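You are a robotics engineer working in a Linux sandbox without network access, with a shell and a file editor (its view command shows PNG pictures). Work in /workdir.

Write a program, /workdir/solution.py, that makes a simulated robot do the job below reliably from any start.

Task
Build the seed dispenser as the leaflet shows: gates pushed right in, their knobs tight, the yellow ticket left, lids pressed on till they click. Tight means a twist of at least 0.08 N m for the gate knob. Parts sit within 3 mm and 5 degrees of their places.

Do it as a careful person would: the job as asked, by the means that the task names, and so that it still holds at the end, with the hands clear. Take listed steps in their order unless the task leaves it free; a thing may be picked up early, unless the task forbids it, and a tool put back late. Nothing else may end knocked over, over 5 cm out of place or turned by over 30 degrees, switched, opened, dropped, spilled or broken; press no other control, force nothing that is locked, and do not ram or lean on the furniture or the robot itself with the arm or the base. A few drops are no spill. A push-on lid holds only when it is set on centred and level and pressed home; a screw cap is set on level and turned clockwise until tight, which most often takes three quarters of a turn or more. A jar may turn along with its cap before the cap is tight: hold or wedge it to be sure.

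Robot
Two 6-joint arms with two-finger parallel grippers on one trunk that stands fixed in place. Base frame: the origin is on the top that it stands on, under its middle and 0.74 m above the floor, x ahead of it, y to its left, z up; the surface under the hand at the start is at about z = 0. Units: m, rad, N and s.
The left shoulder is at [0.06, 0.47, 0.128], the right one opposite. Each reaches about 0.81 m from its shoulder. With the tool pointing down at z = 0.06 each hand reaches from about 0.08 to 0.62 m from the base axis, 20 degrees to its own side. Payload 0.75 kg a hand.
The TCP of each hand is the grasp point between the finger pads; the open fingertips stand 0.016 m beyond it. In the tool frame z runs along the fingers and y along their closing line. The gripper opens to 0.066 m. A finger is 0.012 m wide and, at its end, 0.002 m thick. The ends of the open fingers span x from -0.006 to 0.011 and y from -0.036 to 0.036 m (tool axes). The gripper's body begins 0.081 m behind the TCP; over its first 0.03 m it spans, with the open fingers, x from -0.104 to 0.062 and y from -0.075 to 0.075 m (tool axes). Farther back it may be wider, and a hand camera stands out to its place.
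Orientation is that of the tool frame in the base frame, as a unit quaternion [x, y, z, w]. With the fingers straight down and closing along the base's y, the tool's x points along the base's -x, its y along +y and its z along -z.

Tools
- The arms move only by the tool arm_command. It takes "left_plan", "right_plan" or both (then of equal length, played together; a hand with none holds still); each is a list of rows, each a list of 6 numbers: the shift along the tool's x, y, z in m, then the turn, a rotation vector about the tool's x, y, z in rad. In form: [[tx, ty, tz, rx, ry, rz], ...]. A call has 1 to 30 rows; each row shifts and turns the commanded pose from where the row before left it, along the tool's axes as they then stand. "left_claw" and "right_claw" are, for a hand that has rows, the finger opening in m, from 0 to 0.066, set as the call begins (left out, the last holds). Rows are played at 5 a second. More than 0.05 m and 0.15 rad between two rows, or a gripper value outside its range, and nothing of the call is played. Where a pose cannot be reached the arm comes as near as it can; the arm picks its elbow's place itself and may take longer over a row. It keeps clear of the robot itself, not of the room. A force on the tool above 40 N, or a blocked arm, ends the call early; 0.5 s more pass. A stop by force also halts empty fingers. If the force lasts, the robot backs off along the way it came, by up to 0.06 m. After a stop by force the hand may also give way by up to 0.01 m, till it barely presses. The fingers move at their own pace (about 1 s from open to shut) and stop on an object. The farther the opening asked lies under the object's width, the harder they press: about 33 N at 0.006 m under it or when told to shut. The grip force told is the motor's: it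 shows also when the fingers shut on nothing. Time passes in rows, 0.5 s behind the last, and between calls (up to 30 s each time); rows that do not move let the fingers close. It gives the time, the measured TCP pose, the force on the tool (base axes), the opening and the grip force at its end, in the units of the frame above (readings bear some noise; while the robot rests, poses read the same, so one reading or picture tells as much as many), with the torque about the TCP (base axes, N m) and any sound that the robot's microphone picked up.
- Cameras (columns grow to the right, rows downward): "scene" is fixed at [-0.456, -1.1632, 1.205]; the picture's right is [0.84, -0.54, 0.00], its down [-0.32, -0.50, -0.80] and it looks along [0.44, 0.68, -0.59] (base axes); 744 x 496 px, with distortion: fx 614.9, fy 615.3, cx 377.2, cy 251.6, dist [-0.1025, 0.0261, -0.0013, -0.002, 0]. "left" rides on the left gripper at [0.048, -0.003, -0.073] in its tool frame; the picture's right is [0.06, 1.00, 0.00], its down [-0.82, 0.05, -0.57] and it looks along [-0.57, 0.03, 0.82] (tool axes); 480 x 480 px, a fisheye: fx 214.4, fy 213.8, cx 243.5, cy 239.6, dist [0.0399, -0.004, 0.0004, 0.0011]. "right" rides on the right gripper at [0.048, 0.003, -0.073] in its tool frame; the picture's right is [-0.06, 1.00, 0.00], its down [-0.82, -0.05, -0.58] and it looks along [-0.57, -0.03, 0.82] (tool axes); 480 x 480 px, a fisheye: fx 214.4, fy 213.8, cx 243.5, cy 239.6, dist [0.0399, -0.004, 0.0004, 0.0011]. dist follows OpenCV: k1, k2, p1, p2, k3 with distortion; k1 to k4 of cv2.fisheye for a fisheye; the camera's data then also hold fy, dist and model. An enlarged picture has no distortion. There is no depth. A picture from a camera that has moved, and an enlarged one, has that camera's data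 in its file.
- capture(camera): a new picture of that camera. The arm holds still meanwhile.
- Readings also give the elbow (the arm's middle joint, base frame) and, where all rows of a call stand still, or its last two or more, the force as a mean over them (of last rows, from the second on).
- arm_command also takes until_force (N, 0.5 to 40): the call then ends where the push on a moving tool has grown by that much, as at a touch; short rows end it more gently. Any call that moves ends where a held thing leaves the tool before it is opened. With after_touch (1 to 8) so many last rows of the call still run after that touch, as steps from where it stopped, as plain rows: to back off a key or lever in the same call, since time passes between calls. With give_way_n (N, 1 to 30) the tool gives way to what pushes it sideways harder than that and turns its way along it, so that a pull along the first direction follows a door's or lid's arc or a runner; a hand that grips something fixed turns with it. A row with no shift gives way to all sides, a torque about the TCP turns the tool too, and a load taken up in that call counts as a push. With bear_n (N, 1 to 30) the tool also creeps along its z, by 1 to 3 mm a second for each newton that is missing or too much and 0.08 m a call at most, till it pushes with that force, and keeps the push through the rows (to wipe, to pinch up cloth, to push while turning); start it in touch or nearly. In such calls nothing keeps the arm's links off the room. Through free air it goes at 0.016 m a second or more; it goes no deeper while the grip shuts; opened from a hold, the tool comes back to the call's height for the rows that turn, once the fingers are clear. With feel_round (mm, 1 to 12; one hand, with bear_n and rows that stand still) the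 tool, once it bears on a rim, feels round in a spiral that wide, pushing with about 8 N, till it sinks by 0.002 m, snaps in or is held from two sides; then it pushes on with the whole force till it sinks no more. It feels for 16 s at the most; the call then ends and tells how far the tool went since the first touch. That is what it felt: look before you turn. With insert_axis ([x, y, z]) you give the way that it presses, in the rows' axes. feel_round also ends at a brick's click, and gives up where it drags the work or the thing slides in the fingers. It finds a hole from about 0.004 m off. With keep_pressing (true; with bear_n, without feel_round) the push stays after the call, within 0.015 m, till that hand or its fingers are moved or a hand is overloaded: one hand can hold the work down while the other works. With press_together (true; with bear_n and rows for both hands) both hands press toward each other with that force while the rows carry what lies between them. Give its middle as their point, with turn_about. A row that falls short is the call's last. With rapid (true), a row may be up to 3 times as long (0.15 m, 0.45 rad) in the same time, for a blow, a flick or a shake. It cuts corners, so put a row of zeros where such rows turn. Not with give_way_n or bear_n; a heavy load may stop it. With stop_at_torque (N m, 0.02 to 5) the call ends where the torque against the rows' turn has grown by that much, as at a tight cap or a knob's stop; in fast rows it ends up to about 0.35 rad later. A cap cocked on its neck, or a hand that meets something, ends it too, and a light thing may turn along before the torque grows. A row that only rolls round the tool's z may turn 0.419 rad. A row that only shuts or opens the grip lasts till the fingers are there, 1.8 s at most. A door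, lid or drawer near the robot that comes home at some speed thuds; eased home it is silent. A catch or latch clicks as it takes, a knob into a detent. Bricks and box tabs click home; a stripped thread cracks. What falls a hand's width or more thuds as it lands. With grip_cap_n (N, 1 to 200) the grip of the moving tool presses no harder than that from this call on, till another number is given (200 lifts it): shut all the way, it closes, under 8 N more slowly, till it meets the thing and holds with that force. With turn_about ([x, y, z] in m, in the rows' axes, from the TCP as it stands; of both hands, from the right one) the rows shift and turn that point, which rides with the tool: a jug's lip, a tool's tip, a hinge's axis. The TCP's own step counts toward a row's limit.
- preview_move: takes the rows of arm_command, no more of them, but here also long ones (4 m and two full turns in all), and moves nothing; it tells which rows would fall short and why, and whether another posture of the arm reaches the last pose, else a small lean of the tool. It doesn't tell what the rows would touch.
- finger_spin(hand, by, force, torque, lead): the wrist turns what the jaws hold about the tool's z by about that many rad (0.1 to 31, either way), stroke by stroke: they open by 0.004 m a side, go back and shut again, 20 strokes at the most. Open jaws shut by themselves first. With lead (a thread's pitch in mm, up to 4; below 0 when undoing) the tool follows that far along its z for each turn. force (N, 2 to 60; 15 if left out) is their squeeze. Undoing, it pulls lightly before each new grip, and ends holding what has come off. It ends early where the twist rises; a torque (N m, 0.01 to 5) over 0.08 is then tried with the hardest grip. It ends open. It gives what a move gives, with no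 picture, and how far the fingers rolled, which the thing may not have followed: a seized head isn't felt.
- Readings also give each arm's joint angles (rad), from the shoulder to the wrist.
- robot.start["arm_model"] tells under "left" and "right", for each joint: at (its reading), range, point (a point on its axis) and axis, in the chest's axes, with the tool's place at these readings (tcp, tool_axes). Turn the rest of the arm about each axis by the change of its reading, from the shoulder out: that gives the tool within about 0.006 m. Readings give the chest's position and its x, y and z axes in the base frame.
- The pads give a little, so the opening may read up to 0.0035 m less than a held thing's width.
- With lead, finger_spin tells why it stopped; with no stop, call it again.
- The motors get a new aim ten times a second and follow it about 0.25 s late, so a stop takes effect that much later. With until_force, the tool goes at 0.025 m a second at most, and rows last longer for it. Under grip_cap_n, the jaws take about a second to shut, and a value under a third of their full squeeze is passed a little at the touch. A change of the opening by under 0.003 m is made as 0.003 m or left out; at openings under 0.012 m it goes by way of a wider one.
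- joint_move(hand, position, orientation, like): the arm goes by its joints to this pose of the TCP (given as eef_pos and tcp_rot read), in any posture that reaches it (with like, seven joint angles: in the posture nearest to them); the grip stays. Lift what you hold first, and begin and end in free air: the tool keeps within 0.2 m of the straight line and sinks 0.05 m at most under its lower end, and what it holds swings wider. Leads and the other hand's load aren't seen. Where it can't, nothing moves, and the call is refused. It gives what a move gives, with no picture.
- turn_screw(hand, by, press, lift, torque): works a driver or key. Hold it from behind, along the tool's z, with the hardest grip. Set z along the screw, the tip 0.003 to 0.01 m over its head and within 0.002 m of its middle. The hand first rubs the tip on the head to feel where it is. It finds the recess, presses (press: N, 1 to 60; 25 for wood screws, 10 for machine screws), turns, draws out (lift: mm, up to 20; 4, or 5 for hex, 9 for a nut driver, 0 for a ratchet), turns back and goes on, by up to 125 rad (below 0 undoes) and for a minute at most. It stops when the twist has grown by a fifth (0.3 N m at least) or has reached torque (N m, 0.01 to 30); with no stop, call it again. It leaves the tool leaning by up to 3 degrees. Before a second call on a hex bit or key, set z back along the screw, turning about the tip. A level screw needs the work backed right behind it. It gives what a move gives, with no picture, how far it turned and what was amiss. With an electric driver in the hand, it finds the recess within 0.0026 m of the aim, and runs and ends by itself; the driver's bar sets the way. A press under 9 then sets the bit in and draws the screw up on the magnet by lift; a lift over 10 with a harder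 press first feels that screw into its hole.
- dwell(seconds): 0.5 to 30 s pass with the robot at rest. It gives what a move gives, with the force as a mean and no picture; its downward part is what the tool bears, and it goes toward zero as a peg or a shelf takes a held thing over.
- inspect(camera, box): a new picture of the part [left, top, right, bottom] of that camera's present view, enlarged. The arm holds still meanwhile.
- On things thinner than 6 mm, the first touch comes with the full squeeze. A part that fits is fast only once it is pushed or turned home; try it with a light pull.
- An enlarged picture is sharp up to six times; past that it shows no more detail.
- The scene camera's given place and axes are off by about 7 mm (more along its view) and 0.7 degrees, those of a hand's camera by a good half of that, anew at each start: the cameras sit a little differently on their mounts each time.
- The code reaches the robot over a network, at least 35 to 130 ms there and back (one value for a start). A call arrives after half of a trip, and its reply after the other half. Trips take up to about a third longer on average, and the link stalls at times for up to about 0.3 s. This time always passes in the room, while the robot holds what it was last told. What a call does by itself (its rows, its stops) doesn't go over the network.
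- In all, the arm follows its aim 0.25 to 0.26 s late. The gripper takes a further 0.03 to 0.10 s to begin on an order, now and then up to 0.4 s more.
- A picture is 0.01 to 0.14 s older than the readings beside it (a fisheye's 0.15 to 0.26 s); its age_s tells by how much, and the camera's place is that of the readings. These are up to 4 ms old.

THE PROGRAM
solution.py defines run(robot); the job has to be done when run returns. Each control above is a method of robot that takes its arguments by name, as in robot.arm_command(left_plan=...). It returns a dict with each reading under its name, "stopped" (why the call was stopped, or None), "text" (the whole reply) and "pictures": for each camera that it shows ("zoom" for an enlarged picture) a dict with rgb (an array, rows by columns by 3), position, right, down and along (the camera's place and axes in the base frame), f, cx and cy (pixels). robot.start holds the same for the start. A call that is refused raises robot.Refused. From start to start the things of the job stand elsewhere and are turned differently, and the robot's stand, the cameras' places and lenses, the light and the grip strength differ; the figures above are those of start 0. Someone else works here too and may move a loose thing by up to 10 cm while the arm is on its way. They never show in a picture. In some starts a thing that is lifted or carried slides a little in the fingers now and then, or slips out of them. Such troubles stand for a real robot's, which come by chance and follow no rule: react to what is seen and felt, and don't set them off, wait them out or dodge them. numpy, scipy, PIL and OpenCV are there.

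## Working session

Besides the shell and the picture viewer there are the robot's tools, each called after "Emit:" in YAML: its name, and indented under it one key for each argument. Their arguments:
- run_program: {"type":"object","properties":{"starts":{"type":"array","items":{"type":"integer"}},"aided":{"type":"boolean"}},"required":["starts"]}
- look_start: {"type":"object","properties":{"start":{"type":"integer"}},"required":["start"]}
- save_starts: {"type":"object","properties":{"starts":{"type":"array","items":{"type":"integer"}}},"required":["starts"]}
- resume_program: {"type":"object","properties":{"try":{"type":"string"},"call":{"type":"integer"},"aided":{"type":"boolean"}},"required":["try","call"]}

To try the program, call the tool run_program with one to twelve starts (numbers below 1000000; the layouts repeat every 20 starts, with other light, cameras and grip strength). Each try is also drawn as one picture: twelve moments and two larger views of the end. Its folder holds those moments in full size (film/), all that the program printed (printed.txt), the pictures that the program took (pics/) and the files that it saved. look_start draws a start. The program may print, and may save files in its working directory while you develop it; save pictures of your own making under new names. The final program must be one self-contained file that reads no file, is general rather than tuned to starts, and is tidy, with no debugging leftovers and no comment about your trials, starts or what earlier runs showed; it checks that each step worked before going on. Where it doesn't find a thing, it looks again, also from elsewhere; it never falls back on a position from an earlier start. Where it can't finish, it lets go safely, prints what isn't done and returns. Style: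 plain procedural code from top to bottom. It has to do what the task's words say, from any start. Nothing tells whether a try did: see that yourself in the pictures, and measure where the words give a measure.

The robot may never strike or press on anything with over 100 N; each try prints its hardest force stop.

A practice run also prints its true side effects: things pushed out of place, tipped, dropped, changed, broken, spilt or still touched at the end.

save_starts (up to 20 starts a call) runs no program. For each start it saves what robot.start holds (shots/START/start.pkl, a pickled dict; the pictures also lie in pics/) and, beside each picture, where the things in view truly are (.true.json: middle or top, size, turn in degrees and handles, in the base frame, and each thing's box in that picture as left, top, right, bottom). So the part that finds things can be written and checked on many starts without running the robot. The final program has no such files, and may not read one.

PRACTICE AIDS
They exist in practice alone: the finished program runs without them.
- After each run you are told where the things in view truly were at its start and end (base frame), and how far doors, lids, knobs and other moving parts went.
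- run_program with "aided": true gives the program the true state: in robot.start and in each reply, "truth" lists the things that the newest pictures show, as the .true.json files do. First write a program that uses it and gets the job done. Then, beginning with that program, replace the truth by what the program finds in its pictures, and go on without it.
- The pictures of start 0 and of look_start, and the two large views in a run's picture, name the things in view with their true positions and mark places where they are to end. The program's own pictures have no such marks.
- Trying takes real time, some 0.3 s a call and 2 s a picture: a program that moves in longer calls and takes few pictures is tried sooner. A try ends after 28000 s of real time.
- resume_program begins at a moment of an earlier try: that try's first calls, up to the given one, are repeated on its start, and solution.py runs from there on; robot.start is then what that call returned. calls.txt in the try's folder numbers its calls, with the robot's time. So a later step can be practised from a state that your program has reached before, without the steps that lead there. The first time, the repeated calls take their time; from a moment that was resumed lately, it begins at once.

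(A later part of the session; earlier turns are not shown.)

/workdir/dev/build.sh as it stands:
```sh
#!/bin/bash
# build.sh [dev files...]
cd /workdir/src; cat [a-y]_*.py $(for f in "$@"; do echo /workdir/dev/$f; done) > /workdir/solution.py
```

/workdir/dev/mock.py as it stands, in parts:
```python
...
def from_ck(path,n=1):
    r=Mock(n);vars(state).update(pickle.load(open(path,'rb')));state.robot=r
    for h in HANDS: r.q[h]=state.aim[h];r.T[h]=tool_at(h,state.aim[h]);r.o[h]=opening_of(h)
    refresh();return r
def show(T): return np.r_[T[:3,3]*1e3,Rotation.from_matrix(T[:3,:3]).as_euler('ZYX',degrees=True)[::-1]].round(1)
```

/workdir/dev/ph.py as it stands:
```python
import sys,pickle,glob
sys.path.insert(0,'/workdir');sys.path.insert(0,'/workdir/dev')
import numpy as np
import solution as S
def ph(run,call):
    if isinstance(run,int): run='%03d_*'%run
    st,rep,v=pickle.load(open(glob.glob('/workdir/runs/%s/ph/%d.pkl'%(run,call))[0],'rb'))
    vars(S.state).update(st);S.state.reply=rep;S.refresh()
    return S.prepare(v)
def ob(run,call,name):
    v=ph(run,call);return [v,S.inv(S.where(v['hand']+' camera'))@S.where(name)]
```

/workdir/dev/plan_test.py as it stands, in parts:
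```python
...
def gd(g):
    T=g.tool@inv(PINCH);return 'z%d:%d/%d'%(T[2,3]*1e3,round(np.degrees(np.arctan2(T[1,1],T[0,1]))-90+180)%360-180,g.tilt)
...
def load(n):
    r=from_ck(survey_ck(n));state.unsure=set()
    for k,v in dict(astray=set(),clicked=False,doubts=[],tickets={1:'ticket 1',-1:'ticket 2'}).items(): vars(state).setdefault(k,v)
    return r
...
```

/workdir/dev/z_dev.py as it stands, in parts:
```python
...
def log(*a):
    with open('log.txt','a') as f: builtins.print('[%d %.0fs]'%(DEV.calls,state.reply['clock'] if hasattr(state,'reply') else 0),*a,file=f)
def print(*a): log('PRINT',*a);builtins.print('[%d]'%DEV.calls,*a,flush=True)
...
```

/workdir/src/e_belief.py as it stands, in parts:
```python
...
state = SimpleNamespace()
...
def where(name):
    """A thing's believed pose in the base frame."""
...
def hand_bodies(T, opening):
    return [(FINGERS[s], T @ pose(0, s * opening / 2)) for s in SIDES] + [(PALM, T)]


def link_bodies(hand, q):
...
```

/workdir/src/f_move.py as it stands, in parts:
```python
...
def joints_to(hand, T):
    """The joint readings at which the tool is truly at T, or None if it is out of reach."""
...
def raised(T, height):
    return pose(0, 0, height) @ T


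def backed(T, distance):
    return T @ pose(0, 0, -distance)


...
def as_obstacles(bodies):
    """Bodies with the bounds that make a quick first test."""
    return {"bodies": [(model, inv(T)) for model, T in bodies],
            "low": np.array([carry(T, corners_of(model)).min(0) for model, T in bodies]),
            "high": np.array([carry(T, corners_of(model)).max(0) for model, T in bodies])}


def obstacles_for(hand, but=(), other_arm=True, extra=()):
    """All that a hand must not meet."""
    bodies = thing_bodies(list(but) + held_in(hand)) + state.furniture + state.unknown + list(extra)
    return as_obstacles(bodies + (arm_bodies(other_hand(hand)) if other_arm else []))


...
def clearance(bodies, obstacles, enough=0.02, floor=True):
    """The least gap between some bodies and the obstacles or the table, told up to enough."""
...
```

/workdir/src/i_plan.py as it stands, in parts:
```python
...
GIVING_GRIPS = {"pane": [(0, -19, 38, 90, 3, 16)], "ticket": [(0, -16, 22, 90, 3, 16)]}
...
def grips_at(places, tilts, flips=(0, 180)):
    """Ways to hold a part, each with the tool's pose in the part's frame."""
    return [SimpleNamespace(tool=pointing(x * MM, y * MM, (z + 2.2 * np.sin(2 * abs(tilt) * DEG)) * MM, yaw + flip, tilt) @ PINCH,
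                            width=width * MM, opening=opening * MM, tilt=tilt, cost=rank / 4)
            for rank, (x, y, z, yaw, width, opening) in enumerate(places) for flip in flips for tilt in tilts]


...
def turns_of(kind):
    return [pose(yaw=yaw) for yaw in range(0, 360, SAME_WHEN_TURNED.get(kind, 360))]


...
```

```bash
cd /workdir && cat /tmp/w/f1.py; cat dev/x1.py; ls runs/033_start47 runs/033_start47/ck; python dev/x1.py 033_start47:327 033_start47:325 033_start47:402
```

```text
import sys;sys.path.insert(0,'/workdir/dev')
from plan_test import *
import collections
kind=sys.argv[1];first=[k for k,_ in LEAFLET].index(kind)
for a in sys.argv[2:]:
    n,want=map(int,a.split(':'))
    rng=np.random.default_rng(n)
    for rep in range(3):
        r=load(n);out.clear();skip(first+rep%2)
        names=[x for x in state.things if kind_of(x)==kind and x not in state.mounted.values()]
        name=names[0]
        rests=resting_poses(kind);k=rng.integers(1,len(rests));ob=obstacles_for('left',[name],other_arm=False)
        c=where(name)[:2,3] if rep<2 else np.array([.28,0])
        while 1:
            yaw=None;T=pose(*c+rng.normal(size=2)*.04,0,rng.uniform(0,360))@rests[k]
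            if clearance([(MODELS[kind],T)],ob,floor=False)>.002: break
        if rep!=want: continue
        print(a,'axis dir %.0f'%np.degrees(np.arctan2(T[1,2],T[0,2])))
        for h in HANDS:
            for g in all_grips(kind):
                tool=T@g.tool
                if leaning(tool)==np.inf: continue
                q=joints_to(h,tool)
                if q is None: continue
                b=hand_bodies(tool,g.opening)
                print('  ',h[0],gd(g),'fing %.0f palm %.0f strain %.1f'%(1e3*clearance(b[:2],ob),1e3*clearance(b[2:]+link_bodies(h,q),ob),strain_at(h,T,g,ob)),end=';')
        print()
import sys;sys.path.insert(0,'/workdir/dev')
from ph import *
from PIL import Image
ims=[]
for a in sys.argv[1:]:
    run,c=a.split(':');v=ph(run,int(c));ims.append((255*(v['rgb']/255)**.8).astype(np.uint8)[::-1,::-1])
while len(ims)%4 and len(ims)>4: ims.append(ims[0]*0)
Image.fromarray(np.vstack([np.hstack(ims[i:i+4]) for i in range(0,len(ims),4)])).save('/tmp/a.png')
runs/033_start47:
calls.txt
ck
film
film.png
log.txt
moves.pkl
ov
ph
pics
printed.txt
solution.py

runs/033_start47/ck:
103.pkl
116.pkl
140.pkl
153.pkl
180.pkl
194.pkl
206.pkl
210.pkl
222.pkl
234.pkl
261.pkl
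274.pkl
299.pkl
314.pkl
315.pkl
327.pkl
329.pkl
339.pkl
377.pkl
402.pkl
413.pkl
422.pkl
431.pkl
440.pkl
449.pkl
458.pkl
65.pkl
78.pkl
```

```bash
cd /workdir && cat dev/ph.py; cat dev/plan_test.py | head -60; python dev/x1.py 033_start47:327 033_start47:325; ls runs/033_start47/ph | sort -n | tail -20 | tr '\n' ' '
```

```text
import sys,pickle,glob
sys.path.insert(0,'/workdir');sys.path.insert(0,'/workdir/dev')
import numpy as np
import solution as S
def ph(run,call):
    if isinstance(run,int): run='%03d_*'%run
    st,rep,v=pickle.load(open(glob.glob('/workdir/runs/%s/ph/%d.pkl'%(run,call))[0],'rb'))
    vars(S.state).update(st);S.state.reply=rep;S.refresh()
    return S.prepare(v)
def ob(run,call,name):
    v=ph(run,call);return [v,S.inv(S.where(v['hand']+' camera'))@S.where(name)]
import sys;sys.path.insert(0,'/workdir/dev')
from mock import *
import glob,re
out=[]
S.sense=lambda *a,**k:.8
S.sense_together=lambda *a,**k:.8
S.photograph=lambda h,*a:dict(hand=h)
S.weight0=S.weight_on_joints;S.SAG_LIFTING=S.SAG_LOWERING=S.SAG_RESTING=0
oc=S.close_on
def gd(g):
    T=g.tool@inv(PINCH);return 'z%d:%d/%d'%(T[2,3]*1e3,round(np.degrees(np.arctan2(T[1,1],T[0,1]))-90+180)%360-180,g.tilt)
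def co(h,n,g,t): state.robot.o[h]=g.width;sc=S.set_claw;S.set_claw=lambda h,o:sc(h,g.width);oc(h,n,g,t);S.set_claw=sc;out.append('%s:%s(%s)'%(h[0],n.replace(' ','')[:3]+n[-1],gd(g)))
S.close_on=co
S.press=lambda *a:None
S.screw_on=lambda h,n,s:S.glide(h,tool_for(n,s,0))
S.click_on=lambda h,n,s:S.glide(h,tool_for(n,s,0))
S.slack=lambda h,c:np.zeros(6)
S.sits_right=lambda *a:True
pd=S.put_down
def p(h,n,T): out.append('@%d,%d,%d%s'%(*show(T)[[0,1,5]],'' if stands(T) else 'L'));pd(h,n,T)
S.put_down=p
lj=S.look_at_joint
def l(n,s):
    if state.parked['right'] and kind_of(n)!='knob': out.append('NOWATCH')
    return lj(n,s)
S.look_at_joint=l
wd=S.wander
def w(*a): r=wd(*a);out.append('RRT:'+'/'.join(f.name for f in traceback.extract_stack()[-4:-2])+(str(len(r)) if r else '!'));return r
S.wander=w
def survey_ck(n):
    for d in sorted(glob.glob('/workdir/runs/0[23]*_start%d'%n)+glob.glob('/workdir/runs/0[23]*_start%d'%(n+20)),reverse=True):
        try: m=re.search(r'CHECKPOINT survey call (\d+)',open(d+'/log.txt').read())
        except Exception: continue
        if m and int(m.group(1))<200: return d+'/ck/%s.pkl'%m.group(1)
def load(n):
    r=from_ck(survey_ck(n));state.unsure=set()
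    for k,v in dict(astray=set(),clicked=False,doubts=[],tickets={1:'ticket 1',-1:'ticket 2'}).items(): vars(state).setdefault(k,v)
    return r
def skip(first):
    for kind,side in LEAFLET[:first]:
        names=[n for n in state.things if kind_of(n)==kind and n not in state.mounted.values()]
        mount_now(names[0],kind,side,seat_for(kind,side))
if __name__=='__main__':
  first,last=int(sys.argv[1]),int(sys.argv[2])
  for n in map(int,sys.argv[3:]):
    r=load(n);out.clear();t=time.time();skip(first)
    try:
        for kind,side in LEAFLET[first:last]: S.mount(seat_for(kind,side))
    except Trouble as e: out.append('FAIL %s %s'%(e,[f.name for f in traceback.extract_tb(e.__traceback__)][1:]))
    print(n,'cpu %.0fs sim %.0f calls %d'%(time.time()-t,r.t,r.calls),' '.join(out),flush=True)
380.pkl 381.pkl 384.pkl 385.pkl 396.pkl 397.pkl 401.pkl 402.pkl 411.pkl 413.pkl 420.pkl 422.pkl 429.pkl 431.pkl 438.pkl 440.pkl 447.pkl 449.pkl 456.pkl 458.pkl 
```

View /tmp/a.png

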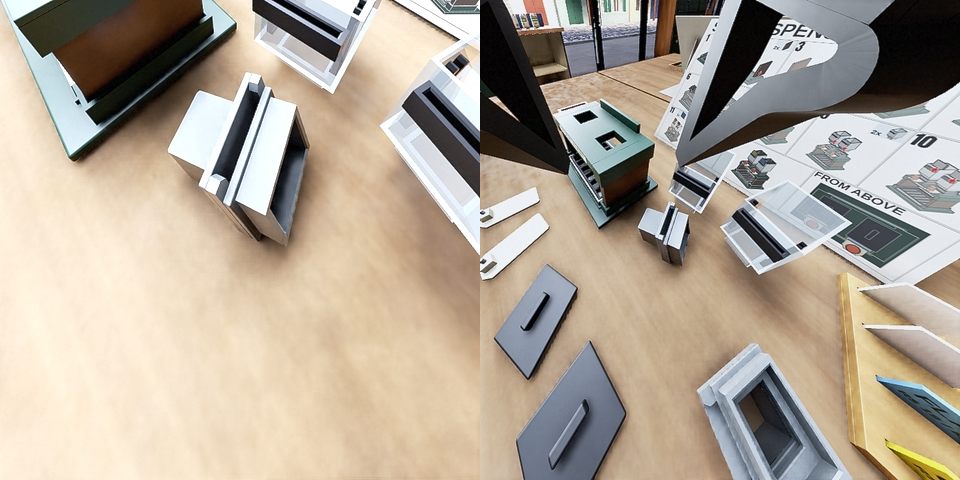

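```bash
cd /workdir && lg(){ grep -v "stops so far" runs/$1/log.txt | awk -F'[][ ]' -v a=$2 -v b=$3 '$2>=a && $2<=b'; }; lg 033_start48 940 990 | grep -v "guesses" | cut -c1-280 | head -60; echo; lg 033_start52 885 910 | grep -v "guesses\|accept" | cut -c1-280 | head -30
```

```text
[940 1289s] GRASP right pane 1 grip [  0. -19.  40.] yaw 90 tilt 60 [ 478. -271.    6.   -0.    0.   16.]
[943 1300s]   accept #469 r rack m=0.48 n=663 d [ 0.8  0.5 -0.5  0.5 -0.1  0.1] sd [1.8 1.5 1.3 0.4 0.3 0.6]
[943 1300s]   accept #470 r pane 1 m=0.75 n=134 d [ 0.4 -0.2  0.1  0.9 -2.8 -0.4] sd [0.6 0.6 0.4 1.2 1.2 0.6]
[945 1302s]   accept #471 r rack m=0.56 n=648 d [-0.1  0.3  0.1  0.6  0.   0. ] sd [0.8 0.8 0.4 0.3 0.2 0.5]
[945 1302s]   accept #472 r pane 1 m=0.74 n=108 d [ 0.1 -0.3  0.4 -0.3 -0.3  0.1] sd [0.4 0.6 0.3 0.6 0.3 0.3]
[951 1307s]   opening 1.9 grip 32.9
[953 1309s]   accept #473 r pane 1 m=0.83 n=144 d [ 1.   1.5  0.8  0.5 -0.  -2. ] sd [0.8 2.1 1.7 2.  1.  1. ]
[953 1309s]   in hand [-0.7 -0.2  0.1  1.7 -0.2  0.9]
[955 1315s]   accept #474 r pane 1 m=0.82 n=144 d [ 0.1  0.2  0.4 -0.1 -0.  -0.1] sd [0.3 1.4 1.2 2.  0.4 0.4]
[955 1315s]   in hand [-1.2 -0.2  0.1  1.7 -0.1  0.9]
[955 1315s] GRASP left pane 1 grip [ 0.  2. 59.] yaw -90 tilt 40 [221. -61. 240. -16.  -0.   0.]
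[957 1320s]   accept #475 l pane 1 m=0.35 n=127 d [-1.  -1.5 -1.1 -1.7  1.3  0.2] sd [1.6 1.6 1.5 1.7 0.5 0.4]
[959 1322s]   NO MATCH #476 l ['pane 1'] (np.float64(0.28), 125)
[959 1322s] PRINT Trouble: the pane is not where it was.
[959 1322s] RECOVER {'left': ([], 0.0127), 'right': (['pane 1'], 0.0019)} {'pane 1'}
[959 1322s] CHECKPOINT trouble call 959 real 1684 cpu 125
[966 1329s] FIND AGAIN pane 1 [221. -61. 241. -16.   1.   0.]
[969 1336s]   NO MATCH #477 l ['rack', 'ticket 1'] (np.float64(0.3), 399)
[969 1336s]   accept #478 l lid 2 m=0.54 n=209 d [-0.7 -0.5  1.  -0.1  0.1 -0.1] sd [1.5 1.5 0.9 0.3 0.3 0.4]
[969 1336s]   accept #479 l lid 1 m=0.54 n=279 d [-0.5  0.2 -1.1  0.2  0.  -0.1] sd [0.8 0.6 0.8 0.2 0.2 0.4]
[969 1336s] STRAY pane 1 [221. -53.   0.] 0.12 0 ['0.14/0.14 [ 249. -117.   17.  110.   89.  -75.]', '0.14/0.14 [ 187. -111.   17.  -70.   89.  -75.]', '0.13/0.13 [ 167. -172.   19.   -2.   -4.   15.]', '0.13/0.13 [ 167. -172.   19.    2.    4. -165.]']
[971 1342s]   NO MATCH #485 l ['rack', 'ticket 1'] (np.float64(0.27), 392)
[971 1342s]   accept #486 l lid 2 m=0.58 n=242 d [ 0.5 -2.7  0.5 -0.3 -0.1 -0. ] sd [1.4 1.4 0.9 0.3 0.3 0.4]
[971 1342s]   accept #487 l lid 1 m=0.50 n=276 d [-0.6 -1.9  2.1 -0.3  0.  -0. ] sd [0.8 0.6 0.9 0.2 0.2 0.4]
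[971 1342s] STRAY pane 1 [221. -53.   0.] 0.12 1 ['0.20/0.20 [199.   8.  27. -97.  85. -97.]', '0.20/0.20 [261.   8.  27.  83.  85. -97.]', '0.17/0.17 [191. -46.  22.  81.  87.  81.]', '0.16/0.14 [192. -50.   9. -45.  88. -48.]']
[973 1347s]   accept #493 l rack m=0.42 n=635 d [ 1.2  2.  -4.   0.4  0.  -0.1] sd [2.  1.7 1.9 0.2 0.3 0.4]
[973 1347s]   accept #494 l lid 2 m=0.59 n=279 d [ 0.4  0.7 -0.  -0.1 -0.1  0. ] sd [0.8 0.8 0.7 0.2 0.2 0.3]
[973 1347s]   accept #495 l lid 1 m=0.66 n=313 d [-0.1  1.7 -0.5 -0.  -0.1 -0.1] sd [0.5 0.5 0.6 0.2 0.2 0.3]
[973 1347s] STRAY pane 1 [ 91. -53.   0.] 0.12 0 ['0.61/0.61 [ -16.   27.   -3.  -80.   87. -171.]', '0.60/0.60 [   0.  -50.   26. -173.   75.  -72.]', '0.60/0.60 [-10.   9.   9.   7.  74. -72.]', '0.59/0.59 [ -7.  30.  13.  68.  87. -22.]']
[975 1354s]    > arm_command heard: thud
[976 1362s] STRAY pane 1 [-17.  -4.   0.] 0.025 0 ['0.36/0.36 [-42.   9.   0.  -4.   4.  -9.]', '0.27/0.27 [-38. -30.   1.   2.   3.  36.]', '0.27/0.27 [ -38.  -30.    1.   -2.   -3. -144.]', '0.23/0.23 [  -2.  -16.   25. -124.   85.   87.]']
[978 1368s] STRAY pane 1 [ 10. -24.   0.] 0.025 0 ['0.50/0.50 [ 37. -35.   1.  -0.  -0. 149.]', '0.50/0.50 [ 37. -36.   2.  -1.   0. -31.]', '0.54/0.46 [ 32. -44.  20.   1.   0. -31.]', '0.54/0.46 [ 32. -44.  20.  -1.  -0. 149.]']
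[978 1368s]   accept #510 r pane 1 m=0.50 n=116 d [ 0.   0.   1.5 -0.5 -0.2 -0. ] sd [30.  30.   1.1  0.3  0.3 15. ]
[978 1368s] FOUND pane 1 [ 38. -34.   0.  -0.  -0. 149.]
[978 1368s] CHECKPOINT found pane 1 call 978 real 1745 cpu 137
[978 1368s] STEP pane -1
[978 1368s]   PLAN pane 1 inf cpu 138
[978 1368s] PRINT Trouble: no hand can take the pane.
[978 1368s] RECOVER {'left': ([], 0.066), 'right': ([], 0.066)} {'pane 1'}
[978 1368s] CHECKPOINT trouble call 978 real 1745 cpu 138
[984 1376s] FIND AGAIN pane 1 [ 38. -34.   0.  -0.  -0. 149.]
[986 1383s]   accept #511 r block m=0.64 n=236 d [-4.1  1.5 -3.6 -0.2  0.2  0.4] sd [2.9 2.2 3.2 0.3 0.3 0.4]
[986 1383s]   accept #512 r lid 2 m=0.68 n=279 d [ 3.1  0.6 -0.2 -0.3 -0.1  0. ] sd [1.1 1.  0.8 0.2 0.2 0.3]
[986 1383s] STRAY pane 1 [ 38. -34. 149.] 0.12 0 ['0.61/0.61 [-12.  63.  19. -82.  83.  97.]', '0.60/0.60 [-74.  64.  20.  96.  83.  94.]', '0.60/0.60 [-40.  41.  13. -45.  88.  43.]', '0.46/0.46 [-46. -14.  -4.   3.   6.  21.]']
[988 1391s] PRINT Trouble: row 1 steps farther than a row can; nothing moved.
[988 1391s] RECOVER {'left': ([], 0.066), 'right': ([], 0.066)} {'pane 1'}
[988 1391s] CHECKPOINT trouble call 988 real 1764 cpu 141

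[885 1304s]     mv go 61.6 aside [0.4 0.  0. ] turn [ 0.1 -0.1  0.1] F [6.0, -5.2, 3.5] M [0.1, 0.02, -0.04] e [-0.1 -1.9  0.1  0.3 -0.1 -0.1] op 1.7
[886 1305s]     mv go 59.1 aside [-0.4  0.7  0. ] turn [ 0.1 -0.1  0. ] F [6.4, -4.8, 3.3] M [0.1, 0.02, -0.02] e [-0.  -1.7 -0.2  0.4 -0.1 -0. ] op 1.7
[886 1305s] ENTER pane 1 True go 59.1 aside [-0.4  0.7  0. ] turn [ 0.1 -0.1  0. ]
[886 1305s] ENTER pane 1 True go 59.1 aside [-0.4  0.7  0. ] turn [ 0.1 -0.1  0. ]
[886 1305s] ENTER pane 1 True go 59.1 aside [-0.4  0.7  0. ] turn [ 0.1 -0.1  0. ]
[887 1308s]     mv go 18.2 aside [-0.8  0.1  0. ] turn [0.2 0.2 0. ] F [5.6, -5.4, 3.0] M [0.13, 0.03, -0.01] e [-0.2 -1.8  0.1  0.4 -0.4 -0.3] op 1.7
[888 1308s]     mv go 17.8 aside [-1.1  0.6  0. ] turn [0.3 0.2 0. ] F [-1.9, 2.4, -3.1] M [-0.1, -0.07, 0.03] e [-0.  -0.7 -0.6  0.2 -0.1  0. ] op 1.7
[890 1308s]   LOOK pane 1 True go 17.5 aside [-0.6  0.3  0. ] turn [ 0.2  0.2 -0.1]
[890 1308s]   SITS pane 1 True (0.024250000000000004,) proud 17.6 go 17.5 aside [-0.6  0.3  0. ] turn [ 0.2  0.2 -0.1]
[895 1315s]   LOOK pane 1 True go -0.2 aside [-0.   0.7  0. ] turn [ 0.1 -0.4 -0. ]
[895 1315s]   SITS pane 1 True () proud -0.1 go -0.2 aside [-0.   0.7  0. ] turn [ 0.1 -0.4 -0. ]
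[895 1315s] CHECKPOINT done pane -1 call 895 real 1627 cpu 124
[895 1315s] STEP pane 1
[895 1315s]   PLAN pane 2 inf cpu 124
[895 1315s] PRINT Trouble: no hand can take the pane.
[895 1315s] RECOVER {'left': ([], 0.0127), 'right': ([], 0.0659)} {'pane 2'}
[895 1315s] CHECKPOINT trouble call 895 real 1627 cpu 124
[903 1327s] FIND AGAIN pane 2 [ 491. -197.    6.    0.   -0.   25.]
[906 1335s]   NO MATCH #441 r ['block'] (0.0, 0)
[906 1335s] STRAY pane 2 [ 491. -197.   25.] 0.12 0 ['0.73/0.73 [ 587. -250.   19.  -86.   74.   -0.]', '0.73/0.73 [ 591. -188.   21.   93.   75.   -1.]', '0.72/0.72 [ 593. -251.    5.  -96.   81.  -10.]', '0.71/0.71 [ 598. -189.    5.   86.   82.   -8.]']
[908 1341s] STRAY pane 2 [ 589. -219.   25.] 0.025 0 ['0.65/0.65 [ 615. -216.   27. -178.   72.   -3.]', '0.62/0.62 [ 566. -209.   24.    2.   -3.  173.]', '0.59/0.59 [ 559. -221.   15.    3.  -16.  173.]', '0.56/0.56 [ 567. -222.   19.   -4.    7.   -6.]']
[908 1341s] FOUND pane 2 [ 615. -216.   27. -178.   72.   -3.]
[908 1341s] CHECKPOINT found pane 2 call 908 real 1647 cpu 128
[908 1341s] STEP pane 1
[908 1341s]   PLAN pane 2 inf cpu 129
[908 1341s] PRINT Trouble: no hand can take the pane.
[908 1341s] RECOVER {'left': ([], 0.0249), 'right': ([], 0.0659)} {'pane 2'}
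[908 1341s] CHECKPOINT trouble call 908 real 1647 cpu 129
```

```bash
cd /workdir && cat dev/mock.py && dev/build.sh && cat > /tmp/w/p52.py <<'E'
import sys;sys.path.insert(0,'/workdir/dev')
from plan_test import *
r=from_ck('/workdir/runs/033_start52/ck/895.pkl')
name='pane 2';ob=obstacles_for('left',[name],other_arm=False)
print(show(state.furniture[1][1]),show(where(name)))
for g in grips_at(GIVING_GRIPS['pane'],(60,50,40,30,20),(0,)):
  for t in turns_of('pane'):
    tool=where(name)@t@g.tool
    for nm,T in (('at',tool),('back',backed(tool,.06)),('up',raised(tool,.04))):
        q=joints_to('right',T)
        if q is None: print(gd(g),nm,'unreach');continue
        b=hand_bodies(T,g.opening)
        print(gd(g),nm,'fing %.0f palm %.0f links %.0f'%(1e3*clearance(b[:2],ob),1e3*clearance(b[2:],ob),1e3*clearance(link_bodies('right',q),ob)),'furn %.0f'%(1e3*clearance(b,as_obstacles(state.furniture),floor=False)))
E
cd /tmp/w && python p52.py; cd /workdir; python dev/x1.py 033_start52:906 033_start52:908 033_start48:957 033_start48:959
```

```text
# kinematic stand-in for the robot, to test the planning offline
import sys,pickle,json,traceback,time
sys.path.insert(0,'/workdir')
import numpy as np
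import solution as S
from solution import *
class Mock:
    class Refused(Exception): pass
    def __init__(s,n):
        s.start=pickle.load(open('/workdir/shots/%d/start.pkl'%n,'rb'));s.q={h:read_joints(s.start,h) for h in HANDS};s.T={h:tool_at(h,s.q[h]) for h in HANDS};s.o={h:.066 for h in HANDS};s.t=0;s.calls=0;s.pics=0
    def reply(s):
        r={'stopped':None,'text':'','clock':s.t}
        for h in HANDS:
            q=joints_for(h,s.T[h]);q=s.q[h] if q is None else q;s.q[h]=q
            r.update({h+'_joint angles':np.insert(q,2,0),h+'_eef_pos':s.T[h][:3,3],h+'_opening':s.o[h],h+'_force':[0,0,0],h+'_moment':[0,0,0]})
        return r
    def arm_command(s,**a):
        s.calls+=1;s.t+=.6
        for h in HANDS:
            assert len(a.get(h+'_plan',[]))<=30
            for row in a.get(h+'_plan',[]):
                assert np.linalg.norm(row[:3])<.05 and np.linalg.norm(row[3:])<.15,row
                s.T[h]=s.T[h]@twist(np.array(row));s.t+=.2
            if h+'_claw' in a: s.o[h]=a[h+'_claw']
        return s.reply()
    def inspect(s,camera,box):
        s.pics+=1;assert box[2]>box[0] and box[3]>box[1]
        return {'pictures':{'zoom':dict(rgb=np.full((480,480,3),100,np.uint8),f=400,cx=240,cy=400)}}
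NAMES={'dispenser foot':'foot','bin bracket':'bracket','spill pan':'pan','spill grid':'grid','side panel':'panel','spout housing':'spout','slide gate':'gate','seed hopper':'hopper','hopper pane':'pane','chia price ticket':'ticket 1','flax price ticket':'ticket 2'}
def setup(n):
    r=Mock(n);start_beliefs(r);refresh();state.parked={h:False for h in HANDS};state.unknown=[]
    tr=json.load(open('/workdir/shots/%d/pics/000_scene.true.json'%n))['things'];by={}
    for t in tr: by.setdefault(NAMES.get(t['name'],t['name']),[]).append(pose(t['centre'][0],t['centre'][1],0,t['yaw']+90))
    for k in('foot','pan','grid','bracket'): enter(k,by[k][0])
    for k,dx in(('spout',.005),('gate',0),('hopper',.0047)):
        for i,T in enumerate(by[k]): enter('%s %d'%(k,i+1),T@pose(dx))
    T=by['panel'][0].copy();T[:3,3]=(by['panel'][0][:3,3]+by['panel'][1][:3,3])/2;enter('block',T)
    enter('rack',by['ticket 1'][0]@pose(.06))
    g=min(by['gate'],key=lambda T:T[1,3])[:3,3]
    for i in(1,2): enter('lid %d'%i,pose(g[0]-.03,g[1]-.02-.08*i,0,0));enter('knob %d'%i,pose(g[0]-.05+.05*i-.05,g[1]-.27,0,0))
    for h in HANDS: park(h)
    return r
def mount_now(name,kind,side,seat):
    believe(name,seat.holder,seat.pose,spread(.3,.3));state.mounted[kind,side]=name
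def from_ck(path,n=1):
    r=Mock(n);vars(state).update(pickle.load(open(path,'rb')));state.robot=r
    for h in HANDS: r.q[h]=state.aim[h];r.T[h]=tool_at(h,state.aim[h]);r.o[h]=opening_of(h)
    refresh();return r
def show(T): return np.r_[T[:3,3]*1e3,Rotation.from_matrix(T[:3,:3]).as_euler('ZYX',degrees=True)[::-1]].round(1)
[ 5.633e+02 -5.710e+01  1.080e+01  9.000e-01  4.000e-01 -5.500e+00] [ 490.9 -196.7    6.     0.    -0.    24.6]
z39:90/60 at fing 9 palm -12 links 20 furn -12
z39:90/60 back fing 19 palm 12 links 20 furn 12
z39:90/60 up fing 20 palm 1 links 20 furn 1
z39:90/60 at fing 20 palm 13 links 20 furn 20
z39:90/60 back unreach
z39:90/60 up fing 20 palm 20 links 20 furn 20
z40:90/50 at fing 15 palm -7 links 20 furn -7
z40:90/50 back fing 20 palm 11 links 20 furn 11
z40:90/50 up fing 20 palm 11 links 20 furn 11
z40:90/50 at fing 20 palm 20 links 20 furn 20
z40:90/50 back fing 20 palm 6 links 20 furn 20
z40:90/50 up fing 20 palm 20 links 20 furn 20
z40:90/40 at fing 20 palm 4 links 20 furn 4
z40:90/40 back fing 20 palm 12 links 20 furn 12
z40:90/40 up fing 20 palm 20 links 20 furn 20
z40:90/40 at fing 20 palm 20 links 20 furn 20
z40:90/40 back fing 20 palm 20 links 20 furn 20
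z40:90/40 up fing 20 palm 20 links 20 furn 20
z39:90/30 at fing 20 palm 15 links 20 furn 15
z39:90/30 back fing 20 palm 20 links 20 furn 20
z39:90/30 up fing 20 palm 20 links 20 furn 20
z39:90/30 at fing 20 palm 20 links 20 furn 20
z39:90/30 back fing 20 palm 20 links 20 furn 20
z39:90/30 up fing 20 palm 20 links 20 furn 20
z39:90/20 at fing 20 palm 20 links 20 furn 20
z39:90/20 back fing 20 palm 20 links 20 furn 20
z39:90/20 up fing 20 palm 20 links 20 furn 20
z39:90/20 at fing 20 palm 20 links 20 furn 20
z39:90/20 back fing 20 palm 20 links 20 furn 20
z39:90/20 up fing 20 palm 20 links 20 furn 20
```

View /tmp/a.png

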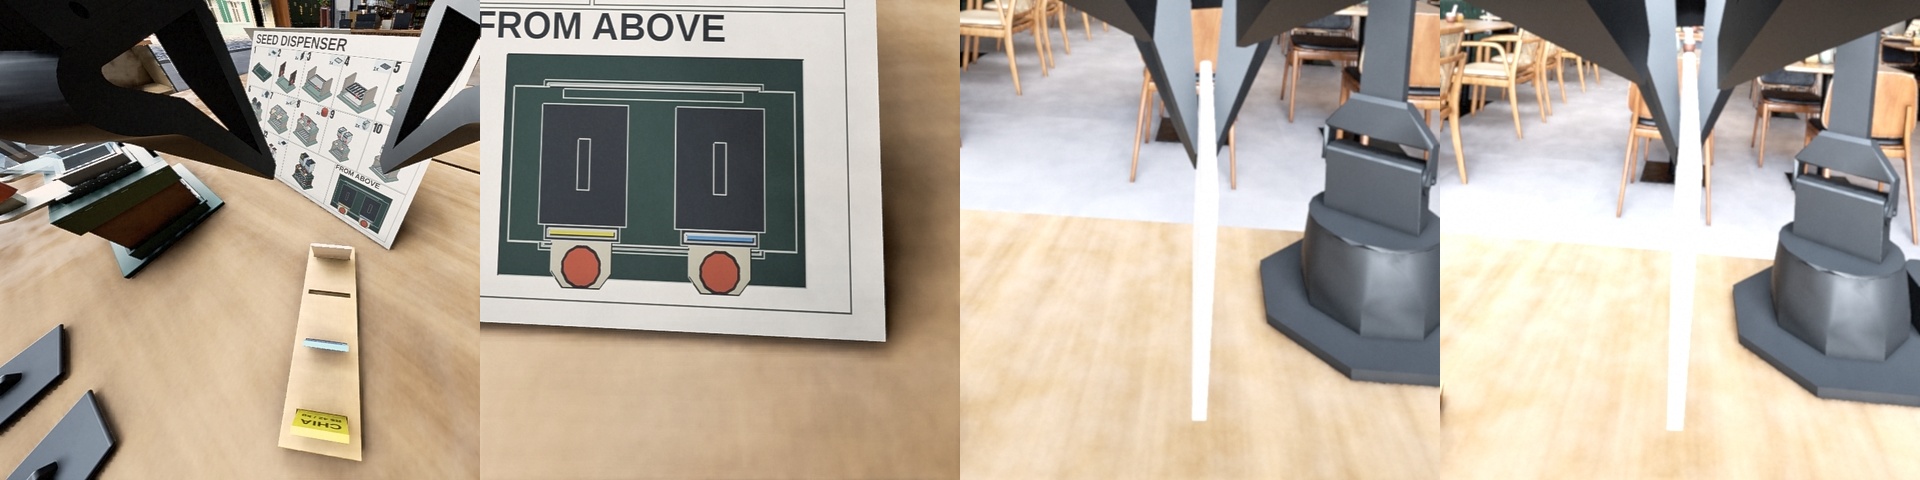

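```bash
cd /workdir && cat > dev/lg.sh <<'E'
#!/bin/bash
# lg.sh RUN FROM TO
grep -v "stops so far" /workdir/runs/$1/log.txt | awk -F'[][ ]' -v a=$2 -v b=$3 '$2>=a && $2<=b' | cut -c1-${4:-200}
E
chmod +x dev/lg.sh; dev/lg.sh 033_start57 1050 1090 | grep -v guesses | head -70
```

```text
[1051 1439s]   accept #546 l pane 1 m=0.70 n=131 d [0.3 1.4 1.5 0.2 0.2 0.8] sd [1.6 1.6 1.5 1.8 0.5 0.4]
[1053 1441s]   accept #547 l pane 1 m=0.65 n=171 d [-0.3  1.3  0.4 -0.1  0.1  0. ] sd [0.4 1.3 0.7 1.6 0.2 0.2]
[1059 1447s]   opening 1.9 grip 32.9
[1063 1451s]   accept #548 l pane 1 m=0.59 n=158 d [-0.1  1.1  0.2 -0.  -0.1  0.2] sd [1.1 2.6 1.5 2.  1.  1. ]
[1063 1451s]   in hand [ 1.4 -0.1 -1.5 -0.1  0.1 -0.1]
[1063 1451s] CHECKPOINT holding pane 1 call 1063 real 1871 cpu 152
[1064 1455s]     mv go 84.1 aside [-0.5  1.2  0. ] turn [-0.  -0.3 -0.2] F [-4.7, 3.2, -3.3] M [-0.07, -0.01, 0.03] e [ 0.   0.  -1.4  0.   0.1  0.3] op 1.9
[1067 1460s]   accept #549 l foot m=0.35 n=2438 d [-0.4 -0.1 -0.3  0.   0.1 -0.2] sd [2.1 2.1 0.9 0.3 0.3 0.5]
[1067 1460s]   accept #550 l hopper 2 m=0.41 n=1458 d [-0.1 -0.2  0.1 -0.2  0.2 -0.1] sd [0.7 0.6 0.7 0.6 0.6 0.6]
[1067 1460s]   accept #551 r foot m=0.48 n=3670 d [-0.6 -0.9  0.5 -0.1 -0.   0.2] sd [2.  2.  1.1 0.3 0.3 0.4]
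[1067 1460s]   accept #552 r hopper 2 m=0.51 n=1264 d [-0.  -0.2  0.1 -0.1 -0.  -0.1] sd [0.5 0.5 0.5 0.3 0.3 0.3]
[1067 1460s]   accept #553 l pane 1 m=0.63 n=162 d [-0.6  2.1  0.3  0.7  0.9  0.6] sd [0.4 2.  1.1 1.3 0.4 0.4]
[1067 1460s]   accept #554 r pane 1 m=0.40 n=134 d [ 1.3 -3.2 -0.9  0.1  0.3  0.1] sd [0.4 0.7 0.6 0.6 0.3 0.3]
[1067 1460s]   LOOK pane 1 True go 84.1 aside [-0.2  1.2  0. ] turn [1.1 0.1 0.9]
[1068 1463s]     mv go 81.6 aside [-0.2 -0.3  0. ] turn [-0.  -0.3 -0.1] F [5.9, -3.8, 4.1] M [0.12, 0.04, 0.01] e [-0.2 -1.7  0.   0.6 -0.5 -0.2] op 1.9
[1069 1464s]     mv go 72.1 aside [ 0.9 -0.3  0. ] turn [ 0.  -0.3  0.2] F [5.3, -3.3, 3.8] M [0.1, 0.06, 0.01] e [-0.2 -1.8  0.1  0.7 -0.4 -0.4] op 1.9
[1071 1464s]   accept #555 l foot m=0.34 n=2419 d [-0.5  0.5 -0.   0.2  0.1  0.1] sd [0.7 0.6 0.4 0.2 0.2 0.2]
[1071 1464s]   accept #556 l hopper 2 m=0.40 n=1474 d [-0.1 -0.1 -0.   0.1  0.2  0. ] sd [0.3 0.3 0.3 0.2 0.2 0.2]
[1071 1464s]   accept #557 r foot m=0.50 n=3574 d [ 0.7  0.1  0.5 -0.1 -0.2  0. ] sd [0.5 0.5 0.3 0.1 0.1 0.2]
[1071 1464s]   accept #558 r hopper 2 m=0.51 n=1245 d [ 0.2  0.1  0.4 -0.2 -0.2 -0.1] sd [0.3 0.3 0.3 0.2 0.2 0.2]
[1071 1464s]   SHIFTED pane 1 [ 0.5 -3.7  0.1 -2.4 -0.7 -0.2]
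[1071 1464s]   accept #559 l pane 1 m=0.45 n=157 d [-0.1  1.6  0.2  1.3 -0.  -0.2] sd [0.5 2.6 1.4 2.1 0.5 0.5]
[1071 1464s]   accept #560 r pane 1 m=0.76 n=145 d [ 0.2 -1.3 -0.1 -1.  -0.2  0.3] sd [0.4 1.1 0.6 0.6 0.3 0.3]
[1071 1464s]   LOOK pane 1 True go 72.0 aside [ 1.5 -3.8  0. ] turn [-1.9 -1.2 -0. ]
[1072 1467s]     mv go 71.7 aside [-2.3 -2.5  0. ] turn [-1.5 -0.4 -0.6] F [-3.6, 2.4, 0.5] M [-0.21, -0.07, 0.04] e [-0.2 -0.1 -0.2 -0.3 -0.1  0.3] op 1.9
[1073 1468s]     mv go 71.6 aside [-2.1 -2.3  0. ] turn [-1.4 -0.2 -0.3] F [-3.5, 1.0, 3.0] M [-0.36, -0.02, 0.04] e [-0.3  0.2 -0.3 -0.9  0.2  0.2] op 1.9
[1074 1469s]     mv go 66.5 aside [2.  0.2 0. ] turn [-0.6 -0.2 -0. ] F [-1.7, 1.2, 5.3] M [-0.3, 0.03, -0.01] e [-0.2 -0.   0.4 -0.8 -0.2  0. ] op 1.9
[1075 1470s]     mv go 64.7 aside [1.1 3.  0. ] turn [-0.1 -0.5  0.1] F [5.0, -4.2, 4.9] M [-0.19, 0.06, -0.02] e [ 0.1 -1.2  0.3 -0.5 -0.2  0.1] op 1.9
[1076 1471s]     mv go 63.4 aside [1.  1.3 0. ] turn [-0.2 -0.5  0.4] F [0.6, -1.2, 6.7] M [-0.26, 0.04, -0.02] e [ 0.2 -0.1  0.2 -0.4 -0.1  0.2] op 1.9
[1077 1472s]     mv go 61.6 aside [0.1 0.4 0. ] turn [-0.2 -0.5  0.2] F [1.2, 0.5, 6.2] M [-0.21, -0.13, 0.05] e [ 0.3  0.   0.5 -0.2 -0.3 -0. ] op 1.9
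[1077 1472s] ENTER pane 1 False go 61.6 aside [0.1 0.4 0. ] turn [-0.2 -0.5  0.2]
[1078 1473s]     mv go 59.1 aside [-0.8  0.1  0. ] turn [-0.3 -0.1  0.2] F [1.8, -1.1, 9.5] M [-0.05, 0.05, 0.04] e [ 0.3  0.2  0.1 -0.5 -0.2  0.1] op 1.9
[1078 1473s] ENTER pane 1 True go 59.1 aside [-0.8  0.1  0. ] turn [-0.3 -0.1  0.2]
[1078 1473s] ENTER pane 1 True go 59.1 aside [-0.8  0.1  0. ] turn [-0.3 -0.1  0.2]
[1079 1476s]     mv go 51.6 aside [-0.3 -2.3  0. ] turn [-3.2 -2.9  0.2] F [2.2, 0.5, 22.3] M [-0.14, 0.04, -0.01] e [ 0.5  1.2  1.3 -1.3  0.1  0.1] op 1.9
[1080 1477s]     mv go 51.9 aside [-0.  -0.9  0. ] turn [-3.3 -2.6  0.3] F [-1.3, 0.5, 2.5] M [-0.14, -0.15, 0.1] e [ 0.3 -0.7 -0.5 -0.3 -0.1  0.3] op 1.9
[1082 1477s]   NO MATCH #561 l ['foot', 'pan'] (np.float64(0.14), 2489)
[1082 1477s]   NO MATCH #562 l ['hopper 2'] (np.float64(0.17), 1410)
[1082 1477s]   accept #563 r foot m=0.36 n=3423 d [ 0.1 -0.2 -0.  -0.  -0.2  0.1] sd [0.4 0.4 0.2 0.1 0.1 0.1]
[1082 1477s]   NO MATCH #564 r ['hopper 2'] (np.float64(0.13), 1193)
[1082 1477s]   SHIFTED pane 1 [ -1.4 -27.1   7.8 -27.7   1.    0.1]
[1082 1477s]   accept #565 l pane 1 m=0.44 n=131 d [-0.  -0.2  0.2  0.1 -0.   0.3] sd [0.5 2.6 1.4 2.  0.5 0.5]
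[1082 1477s]   accept #566 r pane 1 m=0.51 n=124 d [ 0.1  0.2 -0.1 -0.1  0.  -0.3] sd [0.6 2.5 1.4 1.9 0.3 0.3]
[1082 1477s]   LOOK pane 1 True go 61.2 aside [ -1.7 -27.4   0. ] turn [-30.9  -1.6  -0.2]
[1082 1477s]   SITS pane 1 False (0.024250000000000004,) proud 74.4 go 61.2 aside [ -1.7 -27.4   0. ] turn [-30.9  -1.6  -0.2]
[1082 1477s] PRINT Trouble: the pane is stuck on its way in.
[1082 1477s] RECOVER {'left': (['pane 1'], 0.0019), 'right': ([], 0.0659)} set()
[1082 1477s] CHECKPOINT trouble call 1082 real 1934 cpu 158
[1083 1480s]     mv go 61.4 aside [ -1.9 -27.1   0. ] turn [-30.9  -1.6  -0.2] F [-0.7, 0.4, -0.2] M [-0.09, -0.03, 0.05] e [ 0.  -0.7 -0.4  0.1 -0.   0.3] op 1.9
[1084 1481s]     mv go 61.4 aside [ -1.9 -27.    0. ] turn [-30.9  -1.6  -0.2] F [-0.3, 0.3, -0.4] M [-0.12, -0.02, 0.01] e [ 0.  -0.7 -0.4  0.1 -0.   0.3] op 1.9
[1087 1485s] STEP pane -1
[1087 1485s] CHECKPOINT holding pane 1 call 1087 real 1952 cpu 158
[1087 1485s] PRINT Trouble: the left arm can't reach where it has to.
[1087 1485s] RECOVER {'left': (['pane 1'], 0.0019), 'right': ([], 0.0659)} set()
[1087 1485s] CHECKPOINT trouble call 1087 real 1952 cpu 158
[1088 1486s]     mv go 61.3 aside [ -2.4 -26.6   0. ] turn [-30.8  -1.4  -0.3] F [-0.3, 0.9, -0.2] M [-0.08, -0.11, 0.08] e [ 0.  -0.7 -0.5  0.  -0.   0.3] op 1.9
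[1089 1487s]     mv go 61.4 aside [ -2.5 -26.4   0. ] turn [-30.8  -1.4  -0.3] F [0.0, 1.5, -0.5] M [-0.1, -0.09, 0.08] e [ 0.  -0.7 -0.5  0.  -0.1  0.3] op 1.9
```

```bash
cd /workdir && for d in runs/033_start*; do grep -B4 "knob is not in its place" $d/log.txt | grep "SITS\|LOOK" | sed "s|^|${d##*/} |" | cut -c1-150; done; grep -h "SITS gate" runs/033_start*/log.txt | awk '{for(i=1;i<=NF;i++) if($i=="proud") printf "%s ",$(i+1)}'
```

```text
033_start42 [604 862s]   LOOK knob 2 False go 0.0 aside [0. 0. 0.] turn [0. 0. 0.]
033_start46 [629 884s]   LOOK knob 2 True go 0.3 aside [ 0.6 -0.3  0. ] turn [-0.  -0.9  0.1]
033_start46 [629 884s]   SITS knob 2 True () proud 0.5 go 0.3 aside [ 0.6 -0.3  0. ] turn [-0.  -0.9  0.1]
033_start46 [629 884s]   SITS gate 2 False () proud 2.6 go 2.4 aside [0.  0.1 0.1] turn [-0.  -0.1 -0.3]
033_start50 [703 998s]   LOOK knob 1 True go -0.0 aside [-0.  -0.1  0. ] turn [ 0.2 -1.1  0.3]
033_start50 [703 998s]   SITS knob 1 True () proud 0.3 go -0.0 aside [-0.  -0.1  0. ] turn [ 0.2 -1.1  0.3]
033_start50 [703 998s]   SITS gate 1 False () proud 2.2 go 2.2 aside [0.  0.2 0.4] turn [-0.  0.  0.]
033_start57 [699 945s]   LOOK knob 1 True go 0.6 aside [0.4 0.2 0. ] turn [-0.2 -0.7  0. ]
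033_start57 [699 945s]   SITS knob 1 True () proud 0.8 go 0.6 aside [0.4 0.2 0. ] turn [-0.2 -0.7  0. ]
033_start57 [699 945s]   SITS gate 1 False () proud 2.5 go 2.3 aside [0.  0.2 0.4] turn [-0.  -0.  -0.4]
033_start57 [860 1189s]   LOOK knob 2 True go 0.2 aside [-0.1  0.1  0. ] turn [ 0.1 -1.  -0.2]
033_start57 [860 1189s]   SITS knob 2 True () proud 0.4 go 0.2 aside [-0.1  0.1  0. ] turn [ 0.1 -1.  -0.2]
033_start57 [860 1189s]   SITS gate 2 False () proud 2.7 go 2.3 aside [0.  0.3 0.4] turn [-0.   0.1 -1. ]
033_start57 [896 1228s]   LOOK knob 2 True go -0.0 aside [ 0.  -0.1  0. ] turn [-0.1 -0.9 -0.4]
033_start57 [896 1228s]   SITS knob 2 True () proud 0.2 go -0.0 aside [ 0.  -0.1  0. ] turn [-0.1 -0.9 -0.4]
033_start57 [896 1228s]   SITS gate 2 False () proud 3.3 go 3.1 aside [0.  0.  0.4] turn [-0.   0.1 -0.6]
033_start58 [586 828s]   LOOK knob 2 True go 0.7 aside [-0.2  0.   0. ] turn [-0.1 -0.9  0.7]
033_start58 [586 828s]   SITS knob 2 True () proud 0.9 go 0.7 aside [-0.2  0.   0. ] turn [-0.1 -0.9  0.7]
033_start58 [586 828s]   SITS gate 2 False () proud 6.3 go 6.2 aside [0.  0.1 0.2] turn [ 0.  -0.   0.3]
033_start58 [621 867s]   LOOK knob 2 True go 0.6 aside [-0.2  0.   0. ] turn [-0.2 -0.8  0.8]
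033_start58 [621 867s]   SITS knob 2 True () proud 0.8 go 0.6 aside [-0.2  0.   0. ] turn [-0.2 -0.8  0.8]
033_start58 [621 867s]   SITS gate 2 False () proud 2.4 go 2.4 aside [0.  0.1 0.3] turn [-0.   0.  -0.1]
033_start58 [659 908s]   LOOK knob 2 True go 0.9 aside [-0.2  0.2  0. ] turn [ 0.3 -0.9  0.8]
033_start58 [659 908s]   SITS knob 2 True () proud 1.2 go 0.9 aside [-0.2  0.2  0. ] turn [ 0.3 -0.9  0.8]
033_start58 [659 908s]   SITS gate 2 False () proud 7.3 go 7.2 aside [0.  0.2 0.3] turn [-0.   0.1 -0.3]
0.2 0.2 -0.4 -0.0 0.6 1.1 -0.2 0.1 -0.3 -0.0 0.9 -0.3 -0.5 -0.4 -0.3 0.4 2.6 0.2 0.4 -0.5 0.3 -0.8 -0.1 0.4 1.2 -0.2 0.4 1.1 0.3 0.5 0.6 -0.6 -0.1 -0.4 -0.0 1.0 2.2 1.0 -1.2 -0.6 -0.5 -0.1 -0.1 1.9 -0.5 -0.1 -0.1 -0.0 1.0 0.4 0.1 0.4 -1.3 0.3 2.5 0.8 2.7 3.3 -0.1 -0.4 -0.1 -0.5 -0.3 6.3 2.4 7.3 1.8 -0.0 0.7 1.8 -0.6 -0.1 2.0 0.4 
```

```bash
cd /workdir && python - <<'E'
import json
tr=json.load(open('shots/0/pics/000_scene.true.json'))['things']
for t in tr: print(t['name'],t.get('size'))
E
python dev/x1.py 033_start57:1070 033_start57:1071 033_start57:1081 033_start57:1082; dev/lg.sh 033_start58 575 587 | grep -v accept; for d in runs/033_start*; do awk '/holding pane/{f=1} /ENTER pane/{f=0} f&&/mv go/{printf "%s ",$5} /ENTER pane/&&p!=1{print ""} {p=/ENTER pane/}' $d/log.txt; done
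```

```text
dispenser foot [0.2, 0.14, 0.036]
bin bracket [0.188, 0.098, 0.048]
spill pan [0.14, 0.1, 0.018]
spill grid [0.133, 0.093, 0.013]
side panel [0.012, 0.09, 0.112]
spout housing [0.056, 0.066, 0.064]
slide gate [0.04, 0.098, 0.027]
seed hopper [0.058, 0.085, 0.115]
hopper pane [0.051, 0.003, 0.062]
chia price ticket [0.043, 0.003, 0.045]
side panel [0.012, 0.09, 0.112]
spout housing [0.056, 0.066, 0.064]
slide gate [0.04, 0.098, 0.027]
seed hopper [0.058, 0.085, 0.115]
hopper pane [0.051, 0.003, 0.062]
flax price ticket [0.043, 0.003, 0.045]
[586 828s]   LOOK knob 2 True go 0.7 aside [-0.2  0.   0. ] turn [-0.1 -0.9  0.7]
[586 828s]   SITS knob 2 True () proud 0.9 go 0.7 aside [-0.2  0.   0. ] turn [-0.1 -0.9  0.7]
[586 828s]   SITS gate 2 False () proud 6.3 go 6.2 aside [0.  0.1 0.2] turn [ 0.  -0.   0.3]
[586 828s] PRINT Trouble: the knob is not in its place.
[586 828s] RECOVER {'left': ([], 0.0416), 'right': ([], 0.0661)} set()
[586 828s] CHECKPOINT trouble call 586 real 1076 cpu 75
44.7 36.9 33.4 29.8 27.6 24.2 24.4 21.6 20.7 
44.2 39.4 33.1 31.9 26.9 25.8 23.6 22.3 20.3 
83.2 74.3 75.1 70.8 67.5 65.2 63.4 62.8 58.8 
83.9 79.3 72.8 69.0 68.1 65.1 63.2 61.3 60.2 
43.9 35.0 31.7 31.4 27.7 26.1 25.1 21.0 20.2 
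43.5 39.9 31.0 30.7 29.7 27.5 22.5 21.6 18.9 
85.9 80.1 72.7 70.2 70.3 69.8 61.1 61.1 61.2 
83.0 75.8 74.6 68.8 68.0 64.9 63.7 61.7 59.0 
43.6 38.2 32.7 31.4 27.6 25.7 23.2 20.4 20.2 
44.0 38.2 33.0 28.9 27.9 25.6 24.7 23.2 22.3 



84.2 76.9 71.7 70.1 67.8 65.0 63.7 61.8 59.2 
85.1 76.9 73.3 69.2 67.7 65.3 64.4 60.7 59.2 
44.2 36.2 31.2 29.9 26.9 26.2 22.7 21.0 21.2 
44.3 39.3 32.1 31.0 27.5 24.8 23.8 21.5 21.2 
44.1 31.5 32.8 28.7 29.0 26.4 23.9 23.6 22.7 



43.7 36.5 34.7 31.0 28.8 25.4 23.7 22.2 19.1 
43.5 37.8 34.9 30.1 28.3 26.4 25.2 23.7 22.2 

44.0 36.6 34.0 28.7 25.9 24.3 22.9 23.0 22.9 



83.9 76.3 75.0 68.4 66.5 65.9 64.5 61.6 59.7 
82.9 79.8 73.3 69.8 68.1 65.9 64.5 60.1 58.8 
44.2 39.5 27.5 24.2 24.0 22.3 22.4 22.5 19.7 
44.9 39.8 32.5 30.0 27.9 26.6 23.5 21.8 20.6 
83.2 76.3 73.5 68.9 67.7 64.8 63.6 63.2 57.8 
82.7 80.8 73.1 69.4 68.4 65.6 63.3 61.9 60.3 
44.4 37.8 33.6 30.0 29.4 24.7 23.8 21.8 18.7 
43.0 38.7 32.9 28.3 27.9 26.3 24.4 20.9 20.0 
84.5 75.0 73.4 68.8 67.9 65.7 63.3 61.6 59.1 
43.3 37.0 33.1 25.5 23.7 23.6 23.5 23.3 23.3 

44.3 40.0 34.5 28.1 26.2 24.5 24.2 24.5 22.9 



84.2 76.7 74.2 69.7 68.1 65.7 63.0 62.1 62.3 

83.4 77.4 75.4 71.1 67.4 66.9 63.2 61.1 60.1 
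44.1 39.9 31.6 24.2 24.3 23.6 23.7 23.7 18.9 
44.1 39.4 32.7 30.3 28.6 26.1 23.5 22.4 20.1 
84.1 81.6 72.1 71.7 71.6 66.5 64.7 63.4 61.6 

61.3 61.4 61.5 61.5 61.4 61.4 61.5 61.5 61.4 61.4 61.5 61.6 61.6 61.7 61.7 61.7 61.8 61.8 62.0 61.9 61.9 61.9 44.1 39.8 29.4 27.5 27.2 24.8 24.0 21.2 21.3 
42.7 37.6 31.7 29.5 27.5 23.9 23.8 23.1 22.7 



83.0 76.2 71.4 69.5 68.6 64.8 64.2 63.2 58.3 
84.9 77.6 69.8 69.2 66.9 66.2 64.1 62.0 58.3 
43.6 35.7 32.0 29.6 25.5 24.7 23.7 23.7 22.8 

44.6 34.9 34.0 29.2 28.5 27.1 24.7 23.4 20.0 
82.9 77.6 72.7 68.6 67.4 65.2 66.6 61.6 59.3 
84.2 79.3 71.2 70.6 67.6 65.1 62.5 62.3 59.6 
```

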